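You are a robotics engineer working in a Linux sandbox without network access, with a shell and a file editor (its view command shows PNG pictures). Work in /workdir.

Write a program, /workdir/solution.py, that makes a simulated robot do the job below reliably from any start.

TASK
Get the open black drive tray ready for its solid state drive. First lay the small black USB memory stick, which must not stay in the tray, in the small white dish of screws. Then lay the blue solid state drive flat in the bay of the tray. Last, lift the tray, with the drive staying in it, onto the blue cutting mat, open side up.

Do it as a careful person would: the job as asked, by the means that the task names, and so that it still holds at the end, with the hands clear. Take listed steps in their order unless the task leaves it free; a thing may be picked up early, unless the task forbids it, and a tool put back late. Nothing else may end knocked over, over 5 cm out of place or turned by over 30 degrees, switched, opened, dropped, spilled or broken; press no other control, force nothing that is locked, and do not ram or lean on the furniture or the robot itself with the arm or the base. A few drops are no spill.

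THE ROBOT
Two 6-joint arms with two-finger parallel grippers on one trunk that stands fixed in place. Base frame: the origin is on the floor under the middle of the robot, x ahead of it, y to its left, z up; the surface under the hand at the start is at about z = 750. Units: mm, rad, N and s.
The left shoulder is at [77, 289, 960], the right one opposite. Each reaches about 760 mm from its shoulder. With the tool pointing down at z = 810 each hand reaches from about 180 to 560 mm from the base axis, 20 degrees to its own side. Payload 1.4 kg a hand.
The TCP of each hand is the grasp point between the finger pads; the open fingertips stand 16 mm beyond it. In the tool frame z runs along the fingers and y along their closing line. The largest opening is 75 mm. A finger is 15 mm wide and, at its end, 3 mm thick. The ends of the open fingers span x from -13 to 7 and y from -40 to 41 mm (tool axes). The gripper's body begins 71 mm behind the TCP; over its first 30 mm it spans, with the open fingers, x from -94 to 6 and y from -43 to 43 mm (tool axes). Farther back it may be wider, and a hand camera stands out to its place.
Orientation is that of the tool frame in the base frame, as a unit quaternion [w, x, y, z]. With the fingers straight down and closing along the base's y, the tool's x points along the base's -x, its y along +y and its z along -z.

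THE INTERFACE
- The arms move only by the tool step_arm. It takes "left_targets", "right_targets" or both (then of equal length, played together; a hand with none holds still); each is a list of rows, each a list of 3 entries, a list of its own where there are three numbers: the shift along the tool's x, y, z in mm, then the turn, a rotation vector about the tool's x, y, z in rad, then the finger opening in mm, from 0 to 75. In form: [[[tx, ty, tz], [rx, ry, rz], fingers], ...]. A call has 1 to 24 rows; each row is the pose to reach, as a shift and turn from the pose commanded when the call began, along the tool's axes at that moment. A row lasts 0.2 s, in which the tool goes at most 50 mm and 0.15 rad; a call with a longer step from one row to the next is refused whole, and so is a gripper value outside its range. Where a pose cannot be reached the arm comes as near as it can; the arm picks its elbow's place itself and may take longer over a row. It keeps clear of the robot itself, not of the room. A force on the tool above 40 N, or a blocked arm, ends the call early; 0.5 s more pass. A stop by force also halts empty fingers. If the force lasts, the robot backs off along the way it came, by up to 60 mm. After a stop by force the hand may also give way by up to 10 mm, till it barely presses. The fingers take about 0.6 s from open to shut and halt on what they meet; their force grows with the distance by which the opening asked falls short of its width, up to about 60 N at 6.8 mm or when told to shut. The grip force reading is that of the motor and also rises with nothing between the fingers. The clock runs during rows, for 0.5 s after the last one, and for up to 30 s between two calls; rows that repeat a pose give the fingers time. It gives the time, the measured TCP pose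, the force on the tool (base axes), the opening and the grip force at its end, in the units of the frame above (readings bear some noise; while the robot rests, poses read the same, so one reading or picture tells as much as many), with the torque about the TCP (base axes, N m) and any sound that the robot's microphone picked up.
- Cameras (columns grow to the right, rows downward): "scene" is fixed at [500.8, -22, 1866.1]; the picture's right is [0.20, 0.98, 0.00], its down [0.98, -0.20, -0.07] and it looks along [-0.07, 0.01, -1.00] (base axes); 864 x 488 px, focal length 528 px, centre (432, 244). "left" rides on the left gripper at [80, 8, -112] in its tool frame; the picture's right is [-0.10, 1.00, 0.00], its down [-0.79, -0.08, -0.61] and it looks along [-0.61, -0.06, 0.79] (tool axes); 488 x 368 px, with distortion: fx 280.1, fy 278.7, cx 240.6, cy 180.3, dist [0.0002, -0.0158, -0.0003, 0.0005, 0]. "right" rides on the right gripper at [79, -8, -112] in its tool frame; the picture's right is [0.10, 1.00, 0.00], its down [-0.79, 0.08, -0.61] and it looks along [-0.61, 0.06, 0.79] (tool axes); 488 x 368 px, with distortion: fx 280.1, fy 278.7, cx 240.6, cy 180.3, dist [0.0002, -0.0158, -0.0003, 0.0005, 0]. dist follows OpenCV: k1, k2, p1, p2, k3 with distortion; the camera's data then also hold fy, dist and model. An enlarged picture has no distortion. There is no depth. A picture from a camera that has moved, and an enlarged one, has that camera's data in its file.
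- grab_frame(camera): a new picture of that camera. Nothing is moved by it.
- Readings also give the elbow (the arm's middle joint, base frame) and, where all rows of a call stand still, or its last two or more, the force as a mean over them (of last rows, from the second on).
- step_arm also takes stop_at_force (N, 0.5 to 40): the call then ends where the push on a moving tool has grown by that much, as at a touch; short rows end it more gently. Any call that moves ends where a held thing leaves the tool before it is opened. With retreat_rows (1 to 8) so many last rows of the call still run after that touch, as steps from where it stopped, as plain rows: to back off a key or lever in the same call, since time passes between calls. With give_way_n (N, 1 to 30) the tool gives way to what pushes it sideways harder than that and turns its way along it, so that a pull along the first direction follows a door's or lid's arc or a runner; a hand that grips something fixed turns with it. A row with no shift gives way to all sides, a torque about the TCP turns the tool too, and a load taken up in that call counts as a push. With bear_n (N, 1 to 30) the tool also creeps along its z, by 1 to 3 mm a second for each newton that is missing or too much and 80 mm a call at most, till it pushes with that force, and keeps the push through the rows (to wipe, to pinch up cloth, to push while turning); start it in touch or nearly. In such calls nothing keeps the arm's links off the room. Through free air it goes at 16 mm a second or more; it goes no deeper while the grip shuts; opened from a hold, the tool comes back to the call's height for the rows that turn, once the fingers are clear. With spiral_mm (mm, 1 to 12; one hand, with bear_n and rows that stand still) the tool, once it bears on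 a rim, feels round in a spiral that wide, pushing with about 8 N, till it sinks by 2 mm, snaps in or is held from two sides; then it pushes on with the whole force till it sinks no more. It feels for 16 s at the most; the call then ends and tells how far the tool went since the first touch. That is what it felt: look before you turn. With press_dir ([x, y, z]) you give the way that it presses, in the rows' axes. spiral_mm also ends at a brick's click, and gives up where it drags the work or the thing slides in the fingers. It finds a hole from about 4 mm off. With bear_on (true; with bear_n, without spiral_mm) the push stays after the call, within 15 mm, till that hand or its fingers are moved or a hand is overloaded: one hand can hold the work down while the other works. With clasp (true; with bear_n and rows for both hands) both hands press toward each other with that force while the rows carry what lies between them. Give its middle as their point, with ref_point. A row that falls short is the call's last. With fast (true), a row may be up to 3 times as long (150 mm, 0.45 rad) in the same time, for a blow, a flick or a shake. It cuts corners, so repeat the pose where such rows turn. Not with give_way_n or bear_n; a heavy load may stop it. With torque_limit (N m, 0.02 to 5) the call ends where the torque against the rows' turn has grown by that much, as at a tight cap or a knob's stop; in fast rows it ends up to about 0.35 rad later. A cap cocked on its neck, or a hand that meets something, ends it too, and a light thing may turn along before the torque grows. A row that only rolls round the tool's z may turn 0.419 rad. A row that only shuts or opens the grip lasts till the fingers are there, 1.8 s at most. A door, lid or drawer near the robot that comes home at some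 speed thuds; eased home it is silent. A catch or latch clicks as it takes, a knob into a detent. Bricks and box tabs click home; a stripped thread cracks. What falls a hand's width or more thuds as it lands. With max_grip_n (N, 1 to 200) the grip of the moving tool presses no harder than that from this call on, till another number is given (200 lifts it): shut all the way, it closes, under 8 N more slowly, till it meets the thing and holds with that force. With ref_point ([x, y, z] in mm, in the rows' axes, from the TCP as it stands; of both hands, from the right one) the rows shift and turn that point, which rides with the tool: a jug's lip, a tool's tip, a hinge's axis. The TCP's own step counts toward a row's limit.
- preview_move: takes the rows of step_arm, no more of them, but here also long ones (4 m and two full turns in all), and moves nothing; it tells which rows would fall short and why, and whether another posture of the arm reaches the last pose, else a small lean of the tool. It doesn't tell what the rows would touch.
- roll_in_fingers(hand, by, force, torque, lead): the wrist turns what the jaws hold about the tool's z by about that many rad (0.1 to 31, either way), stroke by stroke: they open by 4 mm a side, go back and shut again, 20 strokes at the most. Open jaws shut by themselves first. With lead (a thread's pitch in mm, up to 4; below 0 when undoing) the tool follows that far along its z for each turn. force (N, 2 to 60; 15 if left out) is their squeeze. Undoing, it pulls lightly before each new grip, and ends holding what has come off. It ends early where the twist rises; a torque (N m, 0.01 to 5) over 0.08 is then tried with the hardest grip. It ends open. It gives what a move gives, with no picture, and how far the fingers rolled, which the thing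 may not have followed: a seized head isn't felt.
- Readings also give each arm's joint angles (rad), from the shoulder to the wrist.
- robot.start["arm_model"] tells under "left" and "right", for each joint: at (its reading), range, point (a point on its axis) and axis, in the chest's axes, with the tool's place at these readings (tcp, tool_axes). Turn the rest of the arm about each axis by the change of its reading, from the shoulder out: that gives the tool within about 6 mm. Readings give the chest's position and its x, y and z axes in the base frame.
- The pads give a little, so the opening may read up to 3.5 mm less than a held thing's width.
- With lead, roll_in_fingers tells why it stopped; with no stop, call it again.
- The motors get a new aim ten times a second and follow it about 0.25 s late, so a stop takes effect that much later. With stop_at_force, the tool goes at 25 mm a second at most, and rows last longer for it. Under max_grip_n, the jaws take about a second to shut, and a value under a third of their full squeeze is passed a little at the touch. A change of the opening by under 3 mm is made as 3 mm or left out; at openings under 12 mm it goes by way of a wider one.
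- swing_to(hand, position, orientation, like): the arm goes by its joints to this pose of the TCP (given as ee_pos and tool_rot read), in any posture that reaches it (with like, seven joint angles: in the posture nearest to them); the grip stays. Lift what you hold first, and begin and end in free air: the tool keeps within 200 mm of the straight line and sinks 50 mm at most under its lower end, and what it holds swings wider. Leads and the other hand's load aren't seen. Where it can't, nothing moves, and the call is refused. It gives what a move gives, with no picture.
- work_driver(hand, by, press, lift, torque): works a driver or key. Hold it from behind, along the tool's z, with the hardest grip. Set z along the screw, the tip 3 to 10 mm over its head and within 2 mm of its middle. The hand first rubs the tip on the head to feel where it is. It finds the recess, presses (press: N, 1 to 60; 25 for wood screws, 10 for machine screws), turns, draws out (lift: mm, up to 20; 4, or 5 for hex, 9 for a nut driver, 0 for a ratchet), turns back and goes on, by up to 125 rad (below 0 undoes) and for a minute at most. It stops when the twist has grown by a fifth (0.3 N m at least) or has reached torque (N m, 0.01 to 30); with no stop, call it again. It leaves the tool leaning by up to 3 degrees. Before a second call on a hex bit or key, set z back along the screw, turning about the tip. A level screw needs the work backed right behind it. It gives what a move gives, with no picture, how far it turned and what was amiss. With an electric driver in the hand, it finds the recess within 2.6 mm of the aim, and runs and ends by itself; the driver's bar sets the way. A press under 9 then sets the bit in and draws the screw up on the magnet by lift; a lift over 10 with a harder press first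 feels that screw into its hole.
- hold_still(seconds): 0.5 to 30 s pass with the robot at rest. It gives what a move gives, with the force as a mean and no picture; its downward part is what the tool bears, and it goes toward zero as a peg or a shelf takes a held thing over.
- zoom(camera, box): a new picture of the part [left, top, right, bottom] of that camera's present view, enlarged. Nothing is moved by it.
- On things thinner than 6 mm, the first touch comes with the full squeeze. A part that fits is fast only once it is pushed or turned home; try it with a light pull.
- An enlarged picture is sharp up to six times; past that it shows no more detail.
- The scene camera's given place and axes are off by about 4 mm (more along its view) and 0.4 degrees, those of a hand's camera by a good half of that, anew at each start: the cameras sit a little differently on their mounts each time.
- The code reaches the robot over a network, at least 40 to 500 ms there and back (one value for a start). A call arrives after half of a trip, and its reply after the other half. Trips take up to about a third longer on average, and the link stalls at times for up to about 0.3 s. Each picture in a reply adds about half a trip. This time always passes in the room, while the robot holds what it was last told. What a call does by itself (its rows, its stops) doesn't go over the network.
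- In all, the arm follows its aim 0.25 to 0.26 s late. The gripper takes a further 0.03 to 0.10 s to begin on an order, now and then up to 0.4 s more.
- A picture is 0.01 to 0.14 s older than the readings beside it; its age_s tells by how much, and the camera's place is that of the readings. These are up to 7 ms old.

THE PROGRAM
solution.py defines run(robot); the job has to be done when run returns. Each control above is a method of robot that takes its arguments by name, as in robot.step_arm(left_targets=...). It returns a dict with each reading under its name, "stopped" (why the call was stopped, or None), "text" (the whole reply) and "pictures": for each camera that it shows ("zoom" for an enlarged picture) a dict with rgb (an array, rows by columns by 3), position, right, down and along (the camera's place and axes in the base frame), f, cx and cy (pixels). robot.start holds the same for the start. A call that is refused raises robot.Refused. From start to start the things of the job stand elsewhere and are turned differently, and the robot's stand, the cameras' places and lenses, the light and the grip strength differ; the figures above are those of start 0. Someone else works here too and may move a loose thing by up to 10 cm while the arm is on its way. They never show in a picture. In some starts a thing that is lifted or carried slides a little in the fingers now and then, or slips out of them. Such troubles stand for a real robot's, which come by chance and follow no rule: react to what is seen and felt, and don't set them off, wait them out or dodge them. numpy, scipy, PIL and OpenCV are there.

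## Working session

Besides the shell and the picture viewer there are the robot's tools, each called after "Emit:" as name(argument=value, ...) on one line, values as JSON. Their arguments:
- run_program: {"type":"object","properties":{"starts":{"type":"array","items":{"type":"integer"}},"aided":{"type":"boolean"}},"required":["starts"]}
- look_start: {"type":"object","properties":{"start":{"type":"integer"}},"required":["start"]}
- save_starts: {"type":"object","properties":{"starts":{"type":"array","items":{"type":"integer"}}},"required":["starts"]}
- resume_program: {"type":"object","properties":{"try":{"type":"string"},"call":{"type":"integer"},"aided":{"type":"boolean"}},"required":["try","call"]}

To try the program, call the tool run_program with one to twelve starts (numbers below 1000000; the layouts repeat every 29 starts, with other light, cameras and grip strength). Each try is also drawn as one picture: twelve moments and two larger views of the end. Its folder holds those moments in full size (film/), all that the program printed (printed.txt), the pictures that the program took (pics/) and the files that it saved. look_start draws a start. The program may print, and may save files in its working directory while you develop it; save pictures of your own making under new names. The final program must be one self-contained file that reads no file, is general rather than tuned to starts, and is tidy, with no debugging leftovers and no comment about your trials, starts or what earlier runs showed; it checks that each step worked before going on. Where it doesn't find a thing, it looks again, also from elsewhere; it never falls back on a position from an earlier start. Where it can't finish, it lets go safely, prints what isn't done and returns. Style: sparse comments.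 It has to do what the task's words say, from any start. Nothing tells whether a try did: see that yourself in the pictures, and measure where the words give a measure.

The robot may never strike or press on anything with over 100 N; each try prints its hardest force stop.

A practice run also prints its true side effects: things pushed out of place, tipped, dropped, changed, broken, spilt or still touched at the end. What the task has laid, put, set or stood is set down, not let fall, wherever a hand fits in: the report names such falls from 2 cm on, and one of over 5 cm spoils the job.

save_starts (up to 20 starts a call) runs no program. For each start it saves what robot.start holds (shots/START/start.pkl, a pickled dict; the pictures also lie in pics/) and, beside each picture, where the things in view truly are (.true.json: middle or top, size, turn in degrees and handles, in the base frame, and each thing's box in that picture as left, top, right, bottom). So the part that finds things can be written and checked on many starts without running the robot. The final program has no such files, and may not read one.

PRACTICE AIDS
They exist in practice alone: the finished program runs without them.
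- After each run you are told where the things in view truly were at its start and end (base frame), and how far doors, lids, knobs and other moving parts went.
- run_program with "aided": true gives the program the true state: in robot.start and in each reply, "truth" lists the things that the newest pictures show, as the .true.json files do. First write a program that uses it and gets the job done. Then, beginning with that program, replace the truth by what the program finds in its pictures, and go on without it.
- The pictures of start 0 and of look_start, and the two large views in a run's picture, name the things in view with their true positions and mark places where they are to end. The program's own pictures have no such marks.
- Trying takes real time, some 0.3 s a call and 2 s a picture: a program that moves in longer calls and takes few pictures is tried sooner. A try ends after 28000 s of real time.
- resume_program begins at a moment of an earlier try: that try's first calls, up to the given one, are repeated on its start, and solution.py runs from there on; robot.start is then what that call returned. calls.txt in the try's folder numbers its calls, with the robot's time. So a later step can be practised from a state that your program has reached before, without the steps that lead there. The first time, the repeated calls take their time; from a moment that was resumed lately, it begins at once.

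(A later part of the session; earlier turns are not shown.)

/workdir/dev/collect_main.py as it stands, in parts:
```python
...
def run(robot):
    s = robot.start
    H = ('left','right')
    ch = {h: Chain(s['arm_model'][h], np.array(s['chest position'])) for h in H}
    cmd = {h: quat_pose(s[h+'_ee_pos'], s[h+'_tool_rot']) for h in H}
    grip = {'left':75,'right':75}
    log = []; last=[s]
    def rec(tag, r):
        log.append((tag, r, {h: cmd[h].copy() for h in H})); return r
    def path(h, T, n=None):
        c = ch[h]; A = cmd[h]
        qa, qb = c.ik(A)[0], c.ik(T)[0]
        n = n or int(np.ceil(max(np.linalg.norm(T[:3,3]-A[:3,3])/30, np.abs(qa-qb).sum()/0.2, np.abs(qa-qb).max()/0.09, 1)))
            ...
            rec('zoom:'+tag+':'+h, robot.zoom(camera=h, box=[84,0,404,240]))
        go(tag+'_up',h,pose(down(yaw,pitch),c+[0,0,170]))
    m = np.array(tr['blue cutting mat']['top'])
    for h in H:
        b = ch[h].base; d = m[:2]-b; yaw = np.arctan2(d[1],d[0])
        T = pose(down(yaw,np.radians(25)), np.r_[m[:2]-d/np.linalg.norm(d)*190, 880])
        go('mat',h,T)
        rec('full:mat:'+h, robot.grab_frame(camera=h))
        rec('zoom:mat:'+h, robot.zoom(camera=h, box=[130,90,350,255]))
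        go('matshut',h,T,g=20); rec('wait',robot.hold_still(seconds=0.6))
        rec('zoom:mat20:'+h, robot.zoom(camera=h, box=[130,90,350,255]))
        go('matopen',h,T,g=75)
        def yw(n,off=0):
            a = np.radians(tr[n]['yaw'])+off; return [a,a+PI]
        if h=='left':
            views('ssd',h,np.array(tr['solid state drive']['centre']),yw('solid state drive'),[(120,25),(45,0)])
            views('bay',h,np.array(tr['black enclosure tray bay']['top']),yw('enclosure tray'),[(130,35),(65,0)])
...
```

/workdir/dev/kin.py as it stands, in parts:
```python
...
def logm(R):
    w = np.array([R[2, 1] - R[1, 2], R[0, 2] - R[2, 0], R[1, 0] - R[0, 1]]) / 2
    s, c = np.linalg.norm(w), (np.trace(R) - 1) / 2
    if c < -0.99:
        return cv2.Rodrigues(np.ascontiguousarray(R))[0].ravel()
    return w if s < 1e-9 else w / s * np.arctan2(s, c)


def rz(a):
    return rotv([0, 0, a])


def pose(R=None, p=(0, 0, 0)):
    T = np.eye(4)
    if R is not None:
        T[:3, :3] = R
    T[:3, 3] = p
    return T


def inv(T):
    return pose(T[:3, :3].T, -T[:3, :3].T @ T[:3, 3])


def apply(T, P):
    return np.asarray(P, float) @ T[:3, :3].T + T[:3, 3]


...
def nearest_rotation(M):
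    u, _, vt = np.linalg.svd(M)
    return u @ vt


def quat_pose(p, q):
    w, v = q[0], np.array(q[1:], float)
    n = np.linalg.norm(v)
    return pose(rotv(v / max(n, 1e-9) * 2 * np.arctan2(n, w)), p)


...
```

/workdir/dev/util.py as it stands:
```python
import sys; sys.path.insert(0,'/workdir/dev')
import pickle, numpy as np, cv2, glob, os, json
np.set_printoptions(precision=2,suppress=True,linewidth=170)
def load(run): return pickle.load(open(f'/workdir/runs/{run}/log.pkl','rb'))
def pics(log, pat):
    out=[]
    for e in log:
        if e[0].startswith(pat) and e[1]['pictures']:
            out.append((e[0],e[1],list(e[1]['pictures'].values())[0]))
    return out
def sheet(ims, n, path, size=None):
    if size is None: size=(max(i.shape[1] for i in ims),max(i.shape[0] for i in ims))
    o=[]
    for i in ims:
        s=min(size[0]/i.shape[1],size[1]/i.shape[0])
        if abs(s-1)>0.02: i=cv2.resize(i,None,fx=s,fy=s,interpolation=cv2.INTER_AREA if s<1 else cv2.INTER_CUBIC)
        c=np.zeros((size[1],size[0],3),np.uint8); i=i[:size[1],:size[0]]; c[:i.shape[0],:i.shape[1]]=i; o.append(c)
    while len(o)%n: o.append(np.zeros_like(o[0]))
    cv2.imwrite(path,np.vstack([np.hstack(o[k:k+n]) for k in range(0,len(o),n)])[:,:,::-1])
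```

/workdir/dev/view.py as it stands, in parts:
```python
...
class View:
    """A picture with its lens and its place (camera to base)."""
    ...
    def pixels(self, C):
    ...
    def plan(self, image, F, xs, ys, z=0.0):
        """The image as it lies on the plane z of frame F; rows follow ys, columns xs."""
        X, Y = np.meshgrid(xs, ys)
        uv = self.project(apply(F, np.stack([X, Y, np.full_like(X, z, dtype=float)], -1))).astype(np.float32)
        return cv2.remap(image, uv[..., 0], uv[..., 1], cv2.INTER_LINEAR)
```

View /workdir/dev/a.png

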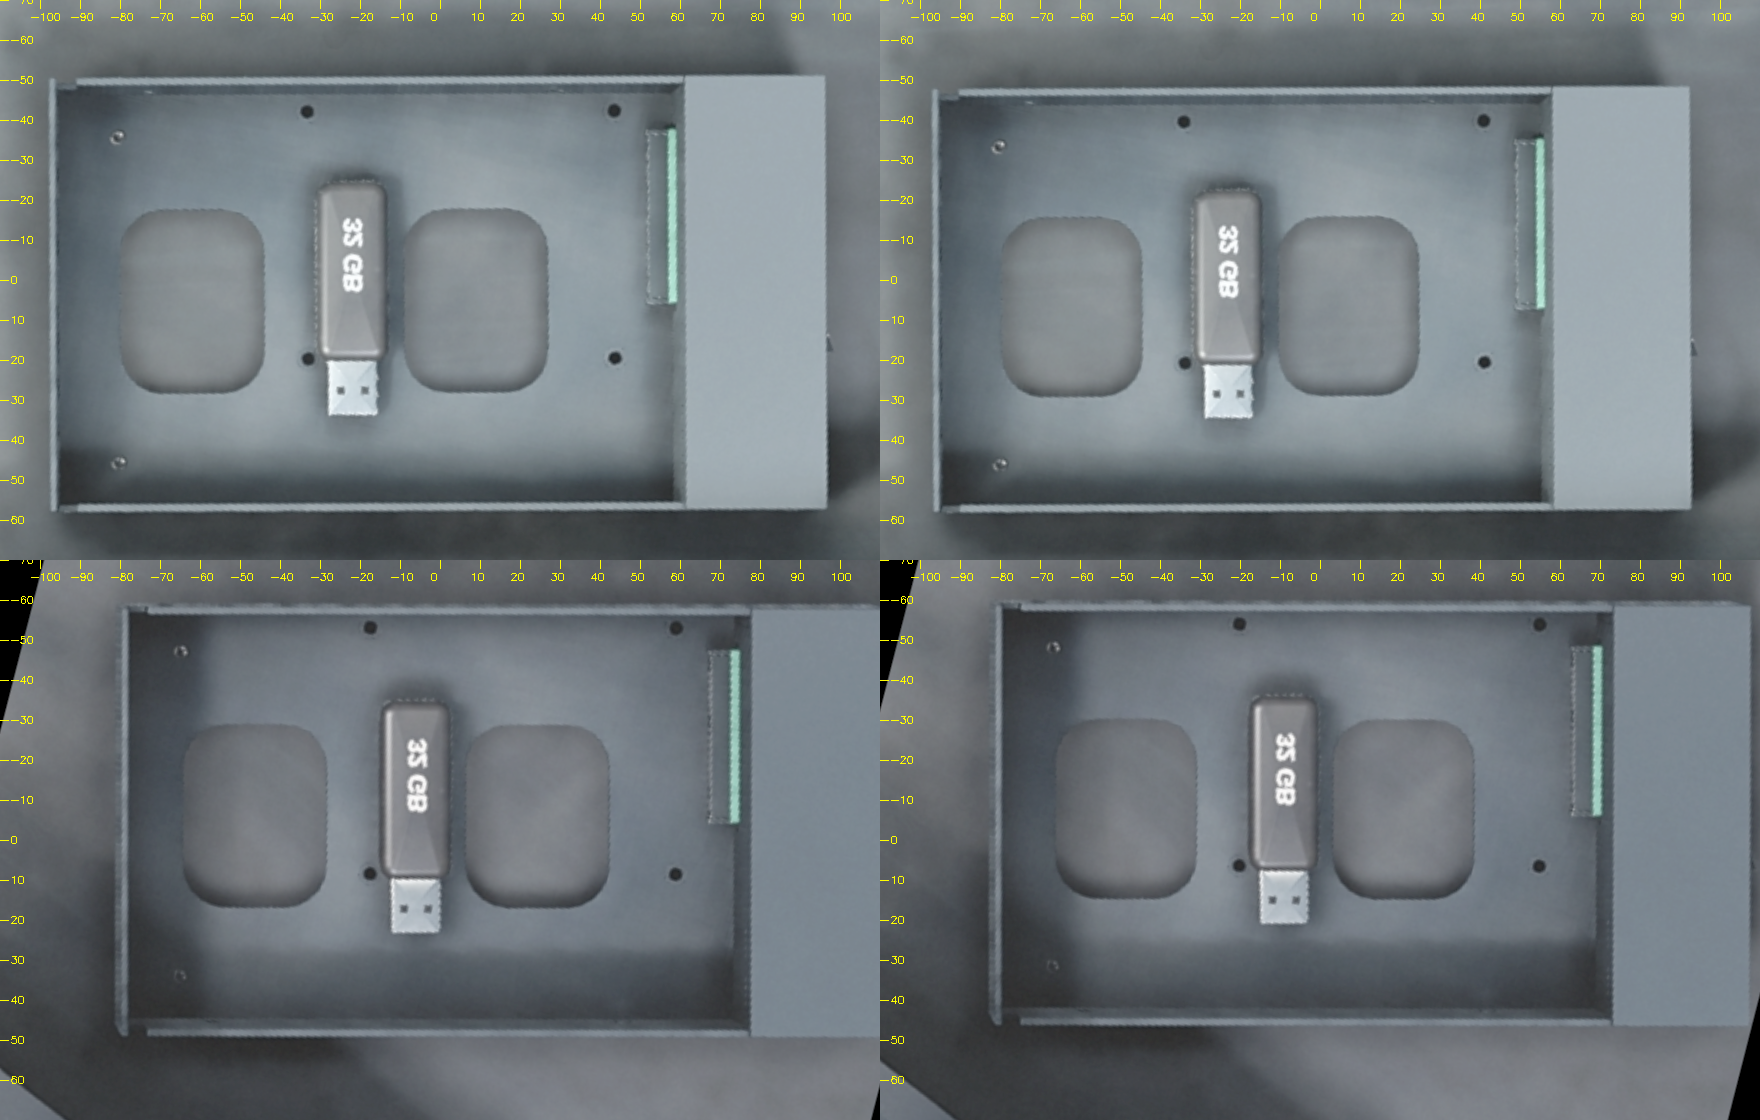

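```bash
cd /workdir; cat >> dev/util.py <<'E'
def grid(im,x0,y0,s):
    im=im.copy()
    for x in range(-100,101,10):
        u=int((x-x0)*s)
        if 0<=u<im.shape[1]: cv2.line(im,(u,0),(u,8),(255,255,0)); cv2.putText(im,str(x),(u-10,20),0,0.35,(255,255,0))
    for y in range(-100,101,10):
        v=int((y-y0)*s)
        if 0<=v<im.shape[0]: cv2.line(im,(0,v),(8,v),(255,255,0)); cv2.putText(im,str(y),(10,v+3),0,0.35,(255,255,0))
    return im
def truth(r): return {x['name']:x for x in r['truth']}
E
python3 - <<'E'
import sys; sys.path.insert(0,'/workdir/dev')
from util import *
from view import *
ims=[]
for s in (1,2):
  for nm,z in (('solid state drive',7),('screw dish',13)):
    L=load(f'004_start{s}'); tag,r,p=pics(L,'sz:'+nm)[0]
    t=truth(r)[nm]
    F=pose(rz(np.radians(t['yaw'])),t['centre'][:2]+[750]); v=View(p)
    print(apply(inv(F),v.T[:3,3]))
    im=v.plan(v.rgb,F,np.arange(-70,70,.25),np.arange(-50,50,.25),z)
    ims.append(grid(im,-70,-50,4))
  ims.append(pics(L,'zoom:ssd')[1][2]['rgb'])
sheet(ims,3,'dev/a.png',(560,400))
E
```

```text
[ 188.57  308.11 1094.6 ]Traceback (most recent call last):
  File "<stdin>", line 8, in <module>
KeyError: 'screw dish'
```

View /workdir/dev/a.png

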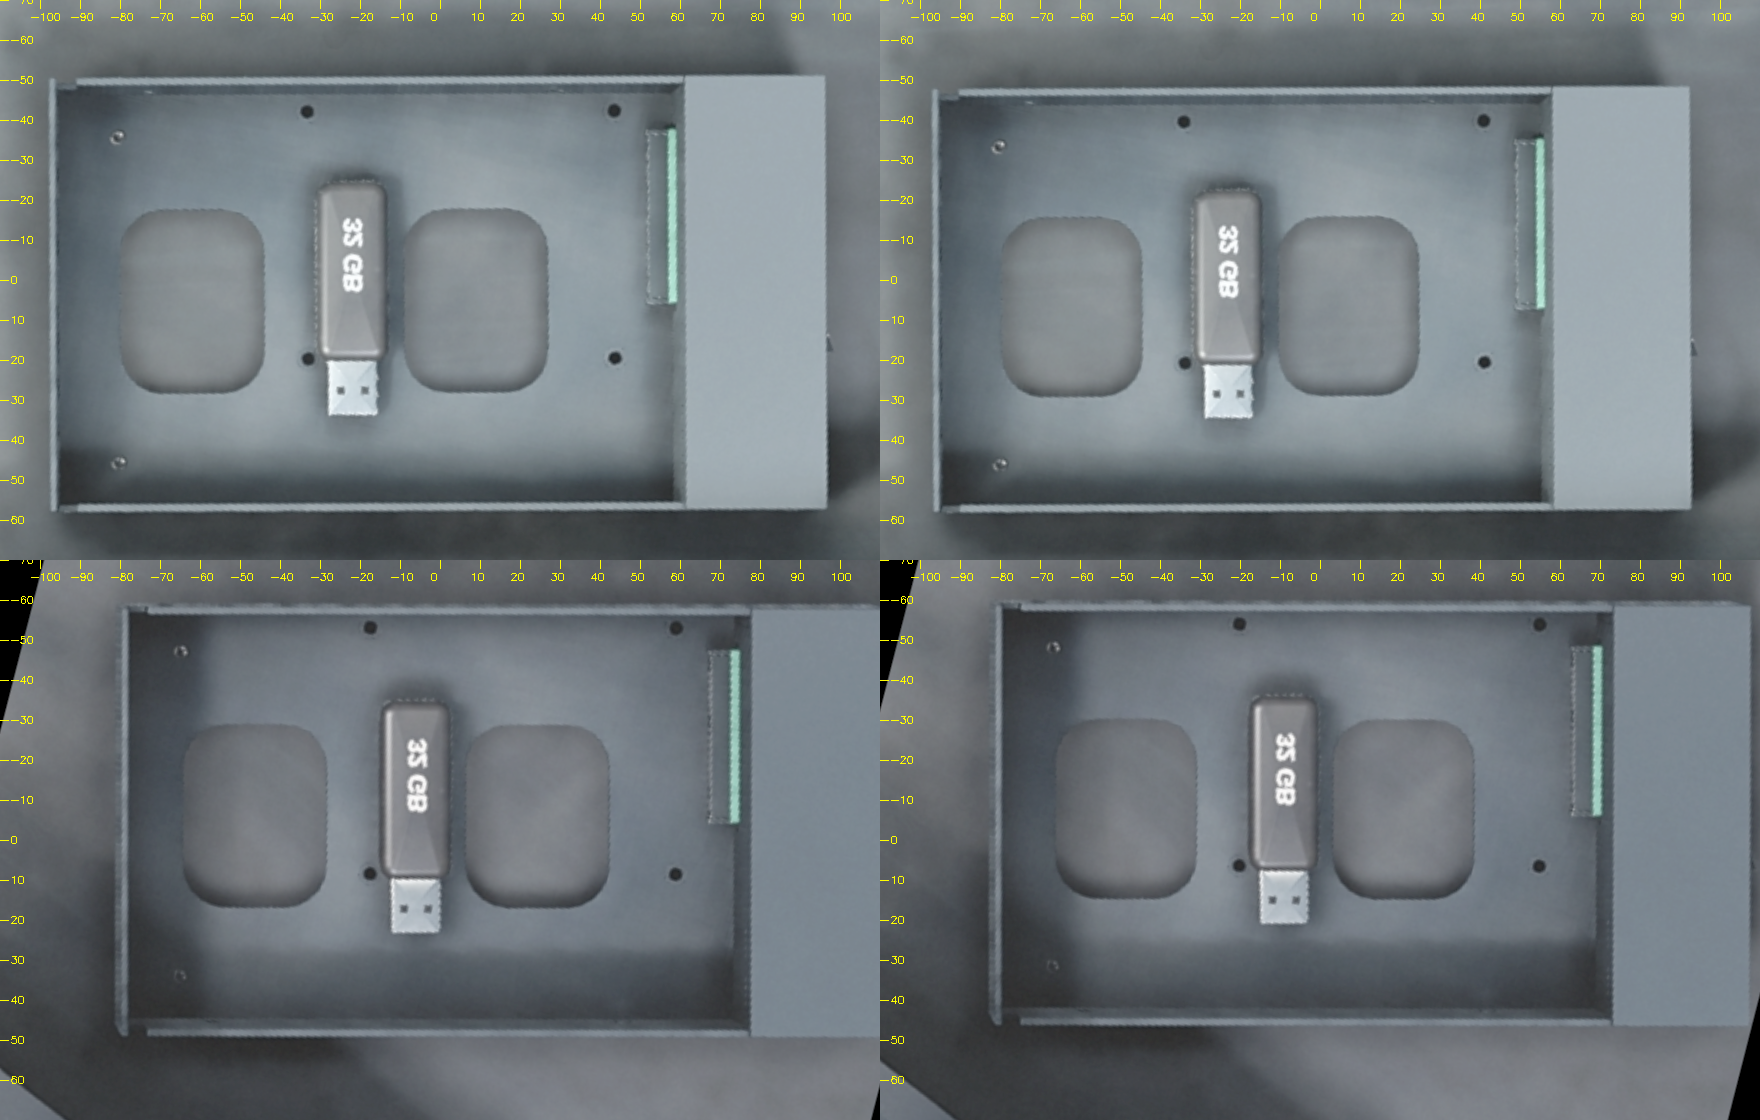

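```bash
cd /workdir; cat >> dev/util.py <<'E'
def truths(L):
    """accumulated truth for each log entry"""
    cur={}; out=[]
    for e in L:
        cur=dict(cur); cur.update(truth(e[1])); out.append(cur)
    return out
def pics(log, pat):
    out=[]; T=truths(log)
    for e,t in zip(log,T):
        if e[0].startswith(pat) and e[1]['pictures']:
            r=dict(e[1]); r['T']=t
            out.append((e[0],r,list(e[1]['pictures'].values())[0]))
    return out
E
python3 - <<'E'
import sys; sys.path.insert(0,'/workdir/dev')
from util import *
from view import *
ims=[]
for s in (1,2):
  for nm,z in (('solid state drive',7),('screw dish',13)):
    L=load(f'004_start{s}'); tag,r,p=pics(L,'sz:'+nm)[0]
    t=r['T'][nm]
    F=pose(rz(np.radians(t['yaw'])),t['centre'][:2]+[750]); v=View(p)
    print(apply(inv(F),v.T[:3,3]))
    im=v.plan(v.rgb,F,np.arange(-70,70,.25),np.arange(-50,50,.25),z)
    ims.append(grid(im,-70,-50,4))
  ims.append(pics(L,'zoom:ssd')[1][2]['rgb'])
sheet(ims,3,'dev/c.png',(560,400))
E
```

```text
[ 188.57  308.11 1094.6 ]
[ 173.05   -2.21 1094.6 ]
[ 492.58 -332.26 1048.7 ]
[-160.78   77.77 1048.7 ]
```

View /workdir/dev/c.png

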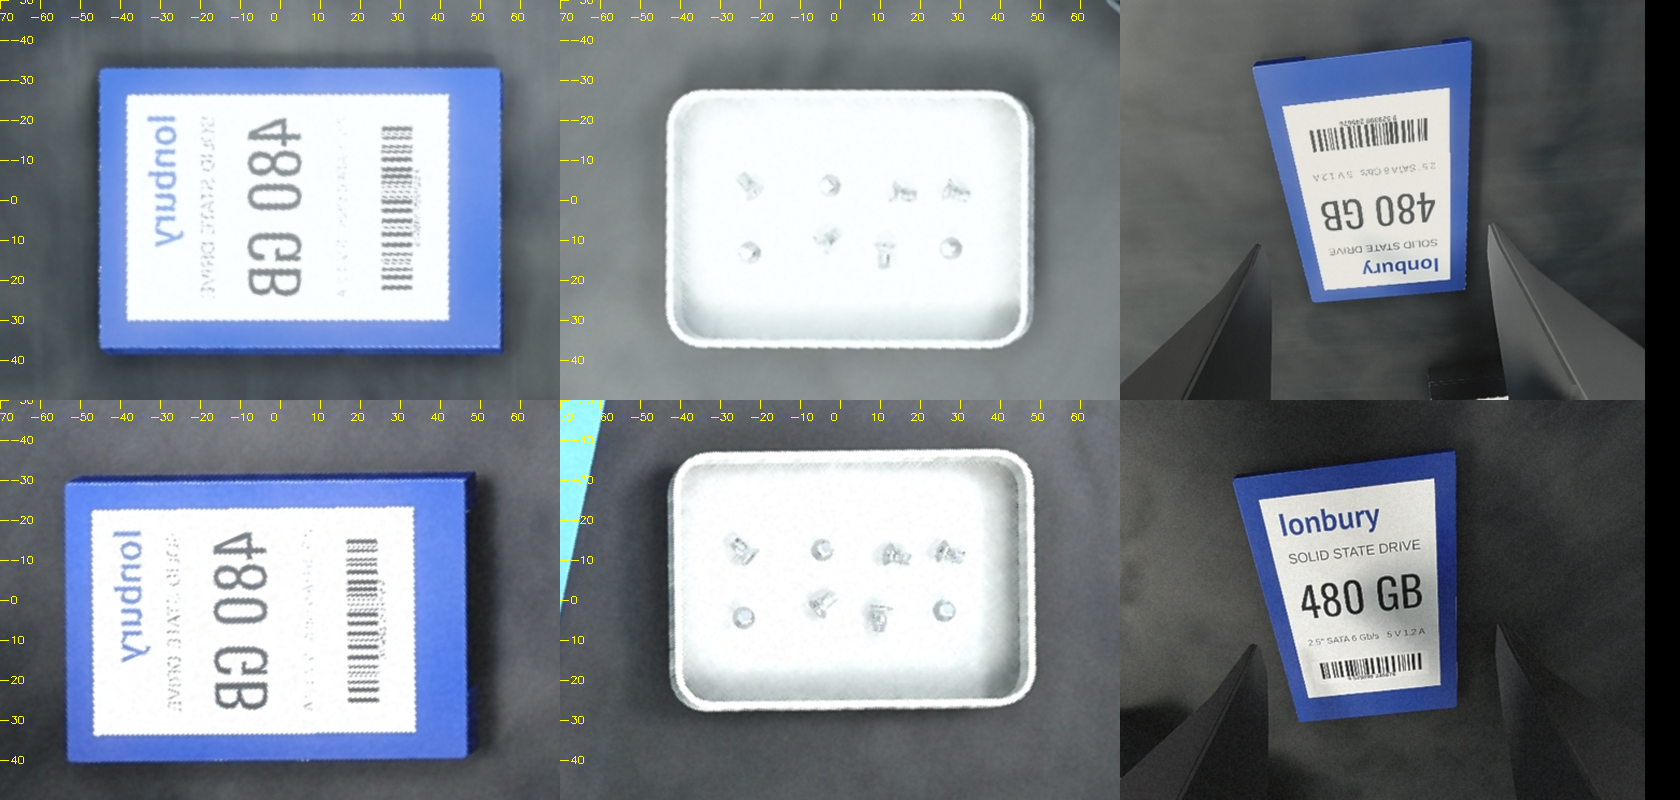

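```bash
cd /workdir; cat > dev/fing.py <<'E'
import sys; sys.path.insert(0,'/workdir/dev')
from util import *
from view import *
from scipy.optimize import least_squares
from scipy.ndimage import map_coordinates
data=[]
for s in range(1,7):
    L=load(f'004_start{s}')
    for tag,r,p in pics(L,'zoom:mat'):
        h=tag.split(':')[-1]
        e=[x for x in L if x[1].get('pictures') is r['pictures']][0]
        i=L.index(e) if False else [k for k,x in enumerate(L) if x is e][0]
        rr=L[i][1] if h+'_ee_pos' in L[i][1] else None
        k=i
        while h+'_ee_pos' not in L[k][1]: k-=1
        rr=L[k][1]
        v=View(p); M=inv(quat_pose(rr[h+'_ee_pos'],rr[h+'_tool_rot']))@v.T
        gap=rr[h+'_finger_gap']
        if 'mat:' in tag: print(s,h,M[:3,3],np.degrees(logm(M[:3,:3])),gap,list(r.keys())[:4])
        else: print('    gap',gap)
        data.append((s,h,gap,v,M))
pickle.dump(data,open('dev/fing.pkl','wb'))
sheet([d[3].rgb for d in data[:4]],2,'dev/a.png')
E
python3 dev/fing.py
```

```text
1 left [  79.09    7.65 -111.6 ] [-28.4  -31.42  91.78] 75.1 ['stopped', 'text', '2.22 times; it has an f, cx and cy of its own', 'truth']
    gap 19.7
1 right [  79.5    -7.57 -112.13] [-30.72 -27.65  81.06] 75.1 ['stopped', 'text', '2.22 times; it has an f, cx and cy of its own', 'truth']
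    gap 19.7
2 left [  79.93    7.01 -112.14] [-28.4  -31.45  91.77] 74.9 ['stopped', 'text', '2.22 times; it has an f, cx and cy of its own', 'truth']
    gap 20.2
2 right [  79.82   -7.49 -112.25] [-30.57 -27.74  81.07] 74.9 ['stopped', 'text', '2.22 times; it has an f, cx and cy of its own', 'truth']
    gap 20.5
3 left [  79.63    8.21 -111.6 ] [-28.44 -31.43  91.86] 74.9 ['stopped', 'text', '2.22 times; it has an f, cx and cy of its own', 'truth']
    gap 20.1
3 right [  79.67   -7.41 -112.48] [-30.74 -27.7   81.12] 74.9 ['stopped', 'text', '2.22 times; it has an f, cx and cy of its own', 'truth']
    gap 20.1
4 left [  78.85    8.65 -111.95] [-28.75 -31.22  91.73] 74.9 ['stopped', 'text', '2.22 times; it has an f, cx and cy of its own', 'truth']
    gap 19.8
4 right [  79.33   -7.65 -112.1 ] [-30.7  -27.62  81.  ] 74.9 ['stopped', 'text', '2.22 times; it has an f, cx and cy of its own', 'truth']
    gap 20.2
5 left [  80.29    7.2  -112.26] [-28.45 -31.63  91.9 ] 75.0 ['stopped', 'text', '2.22 times; it has an f, cx and cy of its own', 'truth']
    gap 19.8
5 right [  79.46   -8.55 -111.96] [-30.61 -27.72  81.07] 75.0 ['stopped', 'text', '2.22 times; it has an f, cx and cy of its own', 'truth']
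    gap 20.5
6 left [  79.73    7.92 -112.02] [-28.35 -31.5   91.88] 75.0 ['stopped', 'text', '2.22 times; it has an f, cx and cy of its own', 'truth']
    gap 19.7
6 right [  79.69   -7.37 -112.22] [-30.67 -27.66  81.05] 75.0 ['stopped', 'text', '2.22 times; it has an f, cx and cy of its own', 'truth']
    gap 19.9
```

View /workdir/dev/a.png

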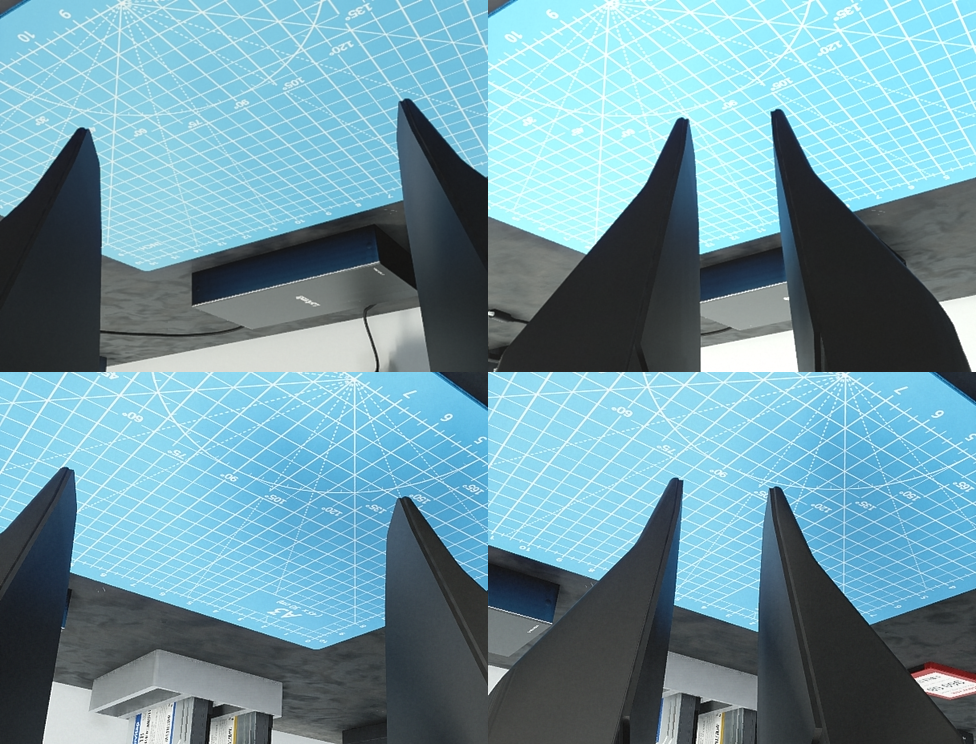

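```bash
cd /workdir; cat > dev/fing2.py <<'E'
import sys; sys.path.insert(0,'/workdir/dev')
from util import *
from view import *
from scipy.optimize import least_squares
from scipy.ndimage import map_coordinates
data=pickle.load(open('dev/fing.pkl','rb'))
nom={}
for h in ('left','right'):
    Ms=[]
    for i in range(32):
        s=pickle.load(open(f'shots/{i}/start.pkl','rb'))
        Ms.append(inv(quat_pose(s[h+'_ee_pos'],s[h+'_tool_rot']))@View(s['pictures'][h]).T)
    M=np.mean(Ms,0); M[:3,:3]=nearest_rotation(M[:3,:3]); nom[h]=M; print(h,M[:3,3],np.std(Ms,0)[:3,3])
pickle.dump(nom,open('dev/nom.pkl','wb'))
obs=[]
for s,h,gap,v,M in data:
    g=cv2.GaussianBlur(v.rgb[...,1].astype(np.float32),(0,0),0.8)
    m=(g<110).astype(np.uint8)
    cs,_=cv2.findContours(m,cv2.RETR_LIST,cv2.CHAIN_APPROX_NONE)
    P=np.vstack([c[:,0] for c in cs if len(c)>150]).astype(float)
    G=cv2.GaussianBlur(g,(0,0),1.5); gy,gx=np.gradient(G)
    n=np.stack([map_coordinates(a,P[:,::-1].T,order=1) for a in (gx,gy)],1); n/=np.linalg.norm(n,axis=1)[:,None]+1e-9
    t=np.arange(-4,4.01,.25)
    Q=P[:,None]+n[:,None]*t[None,:,None]
    pr=map_coordinates(g,[Q[...,1],Q[...,0]],order=1,mode='nearest'); d=np.gradient(pr,axis=1)
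    ok=(pr[:,-1]>150)&(pr[:,0]<95)&(P[:,0]>3)&(P[:,0]<v.w-4)&(P[:,1]<v.h-4)&(P[:,1]>3)
    w=np.maximum(d-0.4*d.max(1)[:,None],0); off=(w*t).sum(1)/(w.sum(1)+1e-9)
    P=(P+n*off[:,None])[ok][::2]
    obs.append(P)
zi=np.array([15.5,12,8,3,-3,-12,-25]); zo=np.array([15,10,2,-6,-12,-25,-40])
def outline(x,gap,sg):
    xi=x[:7]; xo=x[7:14]; th=x[14:21]; b=x[21]
    A=np.c_[xi,np.full(7,sg*(gap/2+b)),zi][::-1]
    tip=np.array([[x[22],sg*(gap/2+b+0.3),16],[x[23],sg*(gap/2+b+x[24]),16]])
    B=np.c_[xo,sg*(gap/2+b+th),zo]
    return np.vstack([A,tip,B])
keys=sorted({(d[0],d[1]) for d in data})
def dist(P,L):
    a=L[:-1]; d=L[1:]-a
    t=np.clip(((P[:,None]-a)*d).sum(-1)/(d*d).sum(-1),0,1)
    e=P[:,None]-a-t[...,None]*d; D=np.linalg.norm(e,axis=-1); k=D.argmin(1); i=np.arange(len(P))
    sg=np.sign(d[k,0]*e[i,k,1]-d[k,1]*e[i,k,0])
    return D[i,k]*sg, k, t[i,k]
x0=np.r_[[-3,-5,-7,-8,-10,-13,-17],[3,4,6,8,10,15,20],[3,3.5,5,6,7,13,20],0,-1,1,2.5,np.zeros(3*len(keys))]
def res(x,sel,ret=False):
    out=[];new=[]
    for (s,h,gap,v,M),P,m in zip(data,obs,sel):
        k=keys.index((s,h)); C=nom[h].copy(); C[:3,3]+=x[25+3*k:28+3*k]
        if m is not None: P=P[m]
        r=[dist(P,v.pixels(apply(inv(C),outline(x,75 if gap>70 else gap,sg)))) for sg in(-1,1)]
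        w=np.abs(r[0][0])<np.abs(r[1][0]); D,K,T=[np.where(w,a,b) for a,b in zip(*r)]
        new.append((np.abs(D)<ret)&~((K==0)&(T==0))&~((K==14)&(T==1)))
        out.append(D)
    if ret: return new
    return np.concatenate(out+[x[25:]/2.0*3,(x[:25]-x0[:25])/10])
x=x0
for thr in (25,12,5,3):
    sel=res(x,[None]*len(data),thr)
    x=least_squares(res,x,args=(sel,),loss='soft_l1',f_scale=thr/6,max_nfev=12).x
    print(thr,np.sqrt(np.mean(res(x,sel)**2)),sum(m.sum() for m in sel))
print(outline(x,0,1)); print(x[21]); print(keys); print(x[25:].reshape(-1,3))
E
time python3 dev/fing2.py
```

```text
left [  79.57    7.81 -111.88] [0.48 0.57 0.19]
right [  79.57   -7.77 -112.15] [0.32 0.29 0.16]
25 4.164406334832504 5879
12 2.643565288239211 6405
5 1.345793852614145 6257
3 0.751787753541466 6021
[[-33.63   0.37 -25.  ]
 [-26.58   0.37 -12.  ]
 [-21.42   0.37  -3.  ]
 [-17.42   0.37   3.  ]
 [-12.91   0.37   8.  ]
 [ -9.35   0.37  12.  ]
 [ -5.47   0.37  15.5 ]
 [-86.22   0.67  16.  ]
 [  5.94   0.14  16.  ]
 [  7.3    2.43  15.  ]
 [  6.61   3.89  10.  ]
 [  6.76   5.2    2.  ]
 [  6.68   6.68  -6.  ]
 [  7.     7.6  -12.  ]
 [  6.94  13.09 -25.  ]
 [ 24.66  24.03 -40.  ]]
0.37131076038754696
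[(1, 'left'), (1, 'right'), (2, 'left'), (2, 'right'), (3, 'left'), (3, 'right'), (4, 'left'), (4, 'right'), (5, 'left'), (5, 'right'), (6, 'left'), (6, 'right')]
[[ 1.23  0.33 -3.92]
 [-2.18  2.42  1.04]
 [-2.35 -0.73  2.14]
 [-0.7   2.32  2.94]
 [ 0.96  0.13  1.14]
 [ 2.18  0.44  0.97]
 [ 0.04  0.73 -0.47]
 [-0.37  0.19  1.88]
 [ 1.28 -0.24 -0.75]
 [-0.01 -0.76  0.21]
 [-3.39 -3.37  4.53]
 [ 3.97  0.82 -0.58]]
real	0m39.996s
user	0m44.231s
sys	0m0.179s
```

```bash
cd /workdir; python3 - <<'E'
s=open('dev/fing2.py').read()
s=s.replace("x0=np.r_[[-3,-5,-7,-8,-10,-13,-17],[3,4,6,8,10,15,20],[3,3.5,5,6,7,13,20],0,-1,1,2.5,","x0=np.r_[[-5,-9,-13,-17,-21,-26,-33],[7,7,7,7,7,7,7],[2.5,3.5,5,6,7.5,13,20],0,0,5,1.5,")
s=s.replace("(x[:25]-x0[:25])/10]","(x[:25]-x0[:25])/np.r_[[3]*7,[.1]*7,[3]*7,1,.3,.3,.3]]")
s=s.replace("(25,12,5,3)","(25,12,5,3,2)")
s+='''
ims=[]
for i in (0,1,2,3,20,21,22,23):
    s,h,gap,v,M=data[i]; k=keys.index((s,h)); C=nom[h].copy(); C[:3,3]+=x[25+3*k:28+3*k]
    im=cv2.resize(v.rgb,None,fx=4,fy=4,interpolation=cv2.INTER_CUBIC)
    for sg in(-1,1):
        L=v.pixels(apply(inv(C),outline(x,75 if gap>70 else gap,sg)))
        for a in (L*4+1.5): cv2.circle(im,tuple(int(round(b)) for b in a),2,(255,0,0),-1)
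        cv2.polylines(im,[np.round(L*4+1.5).astype(np.int32)],False,(255,255,0),1)
        u,w=(L[7]*4).astype(int); ims.append(im[max(0,w-40):w+300,max(0,u-100):u+100].copy())
sheet(ims,8,'dev/a.png',(200,340))
'''
open('dev/fing2.py','w').write(s)
E
time python3 dev/fing2.py
```

```text
left [  79.57    7.81 -111.88] [0.48 0.57 0.19]
right [  79.57   -7.77 -112.15] [0.32 0.29 0.16]
25 6.100608254819624 7195
12 2.5373418021668206 6678
5 1.0622292997335594 6289
3 0.6731107916325294 6030
2 0.5227033507845518 5858
[[-31.8    0.14 -25.  ]
 [-24.99   0.14 -12.  ]
 [-19.68   0.14  -3.  ]
 [-15.56   0.14   3.  ]
 [-10.85   0.14   8.  ]
 [ -7.37   0.14  12.  ]
 [ -3.7    0.14  15.5 ]
 [  1.2    0.44  16.  ]
 [  5.76   0.21  16.  ]
 [  7.21   2.52  15.  ]
 [  6.91   3.74  10.  ]
 [  6.95   5.11   2.  ]
 [  6.94   6.55  -6.  ]
 [  7.02   7.57 -12.  ]
 [  7.31  12.69 -25.  ]
 [  6.85  19.51 -40.  ]]
0.13711563474976132
[(1, 'left'), (1, 'right'), (2, 'left'), (2, 'right'), (3, 'left'), (3, 'right'), (4, 'left'), (4, 'right'), (5, 'left'), (5, 'right'), (6, 'left'), (6, 'right')]
[[ 1.5   0.36 -4.82]
 [-1.98  2.4   0.57]
 [-2.13 -0.74  1.53]
 [-0.47  2.31  2.31]
 [ 1.18  0.12  0.55]
 [ 2.44  0.44  0.17]
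 [ 0.14  0.69 -0.47]
 [-0.15  0.2   1.31]
 [ 1.52 -0.22 -1.43]
 [ 0.21 -0.75 -0.37]
 [-3.17 -3.36  3.9 ]
 [ 4.17  0.8  -1.07]]
real	0m48.347s
user	0m53.255s
sys	0m0.176s
```

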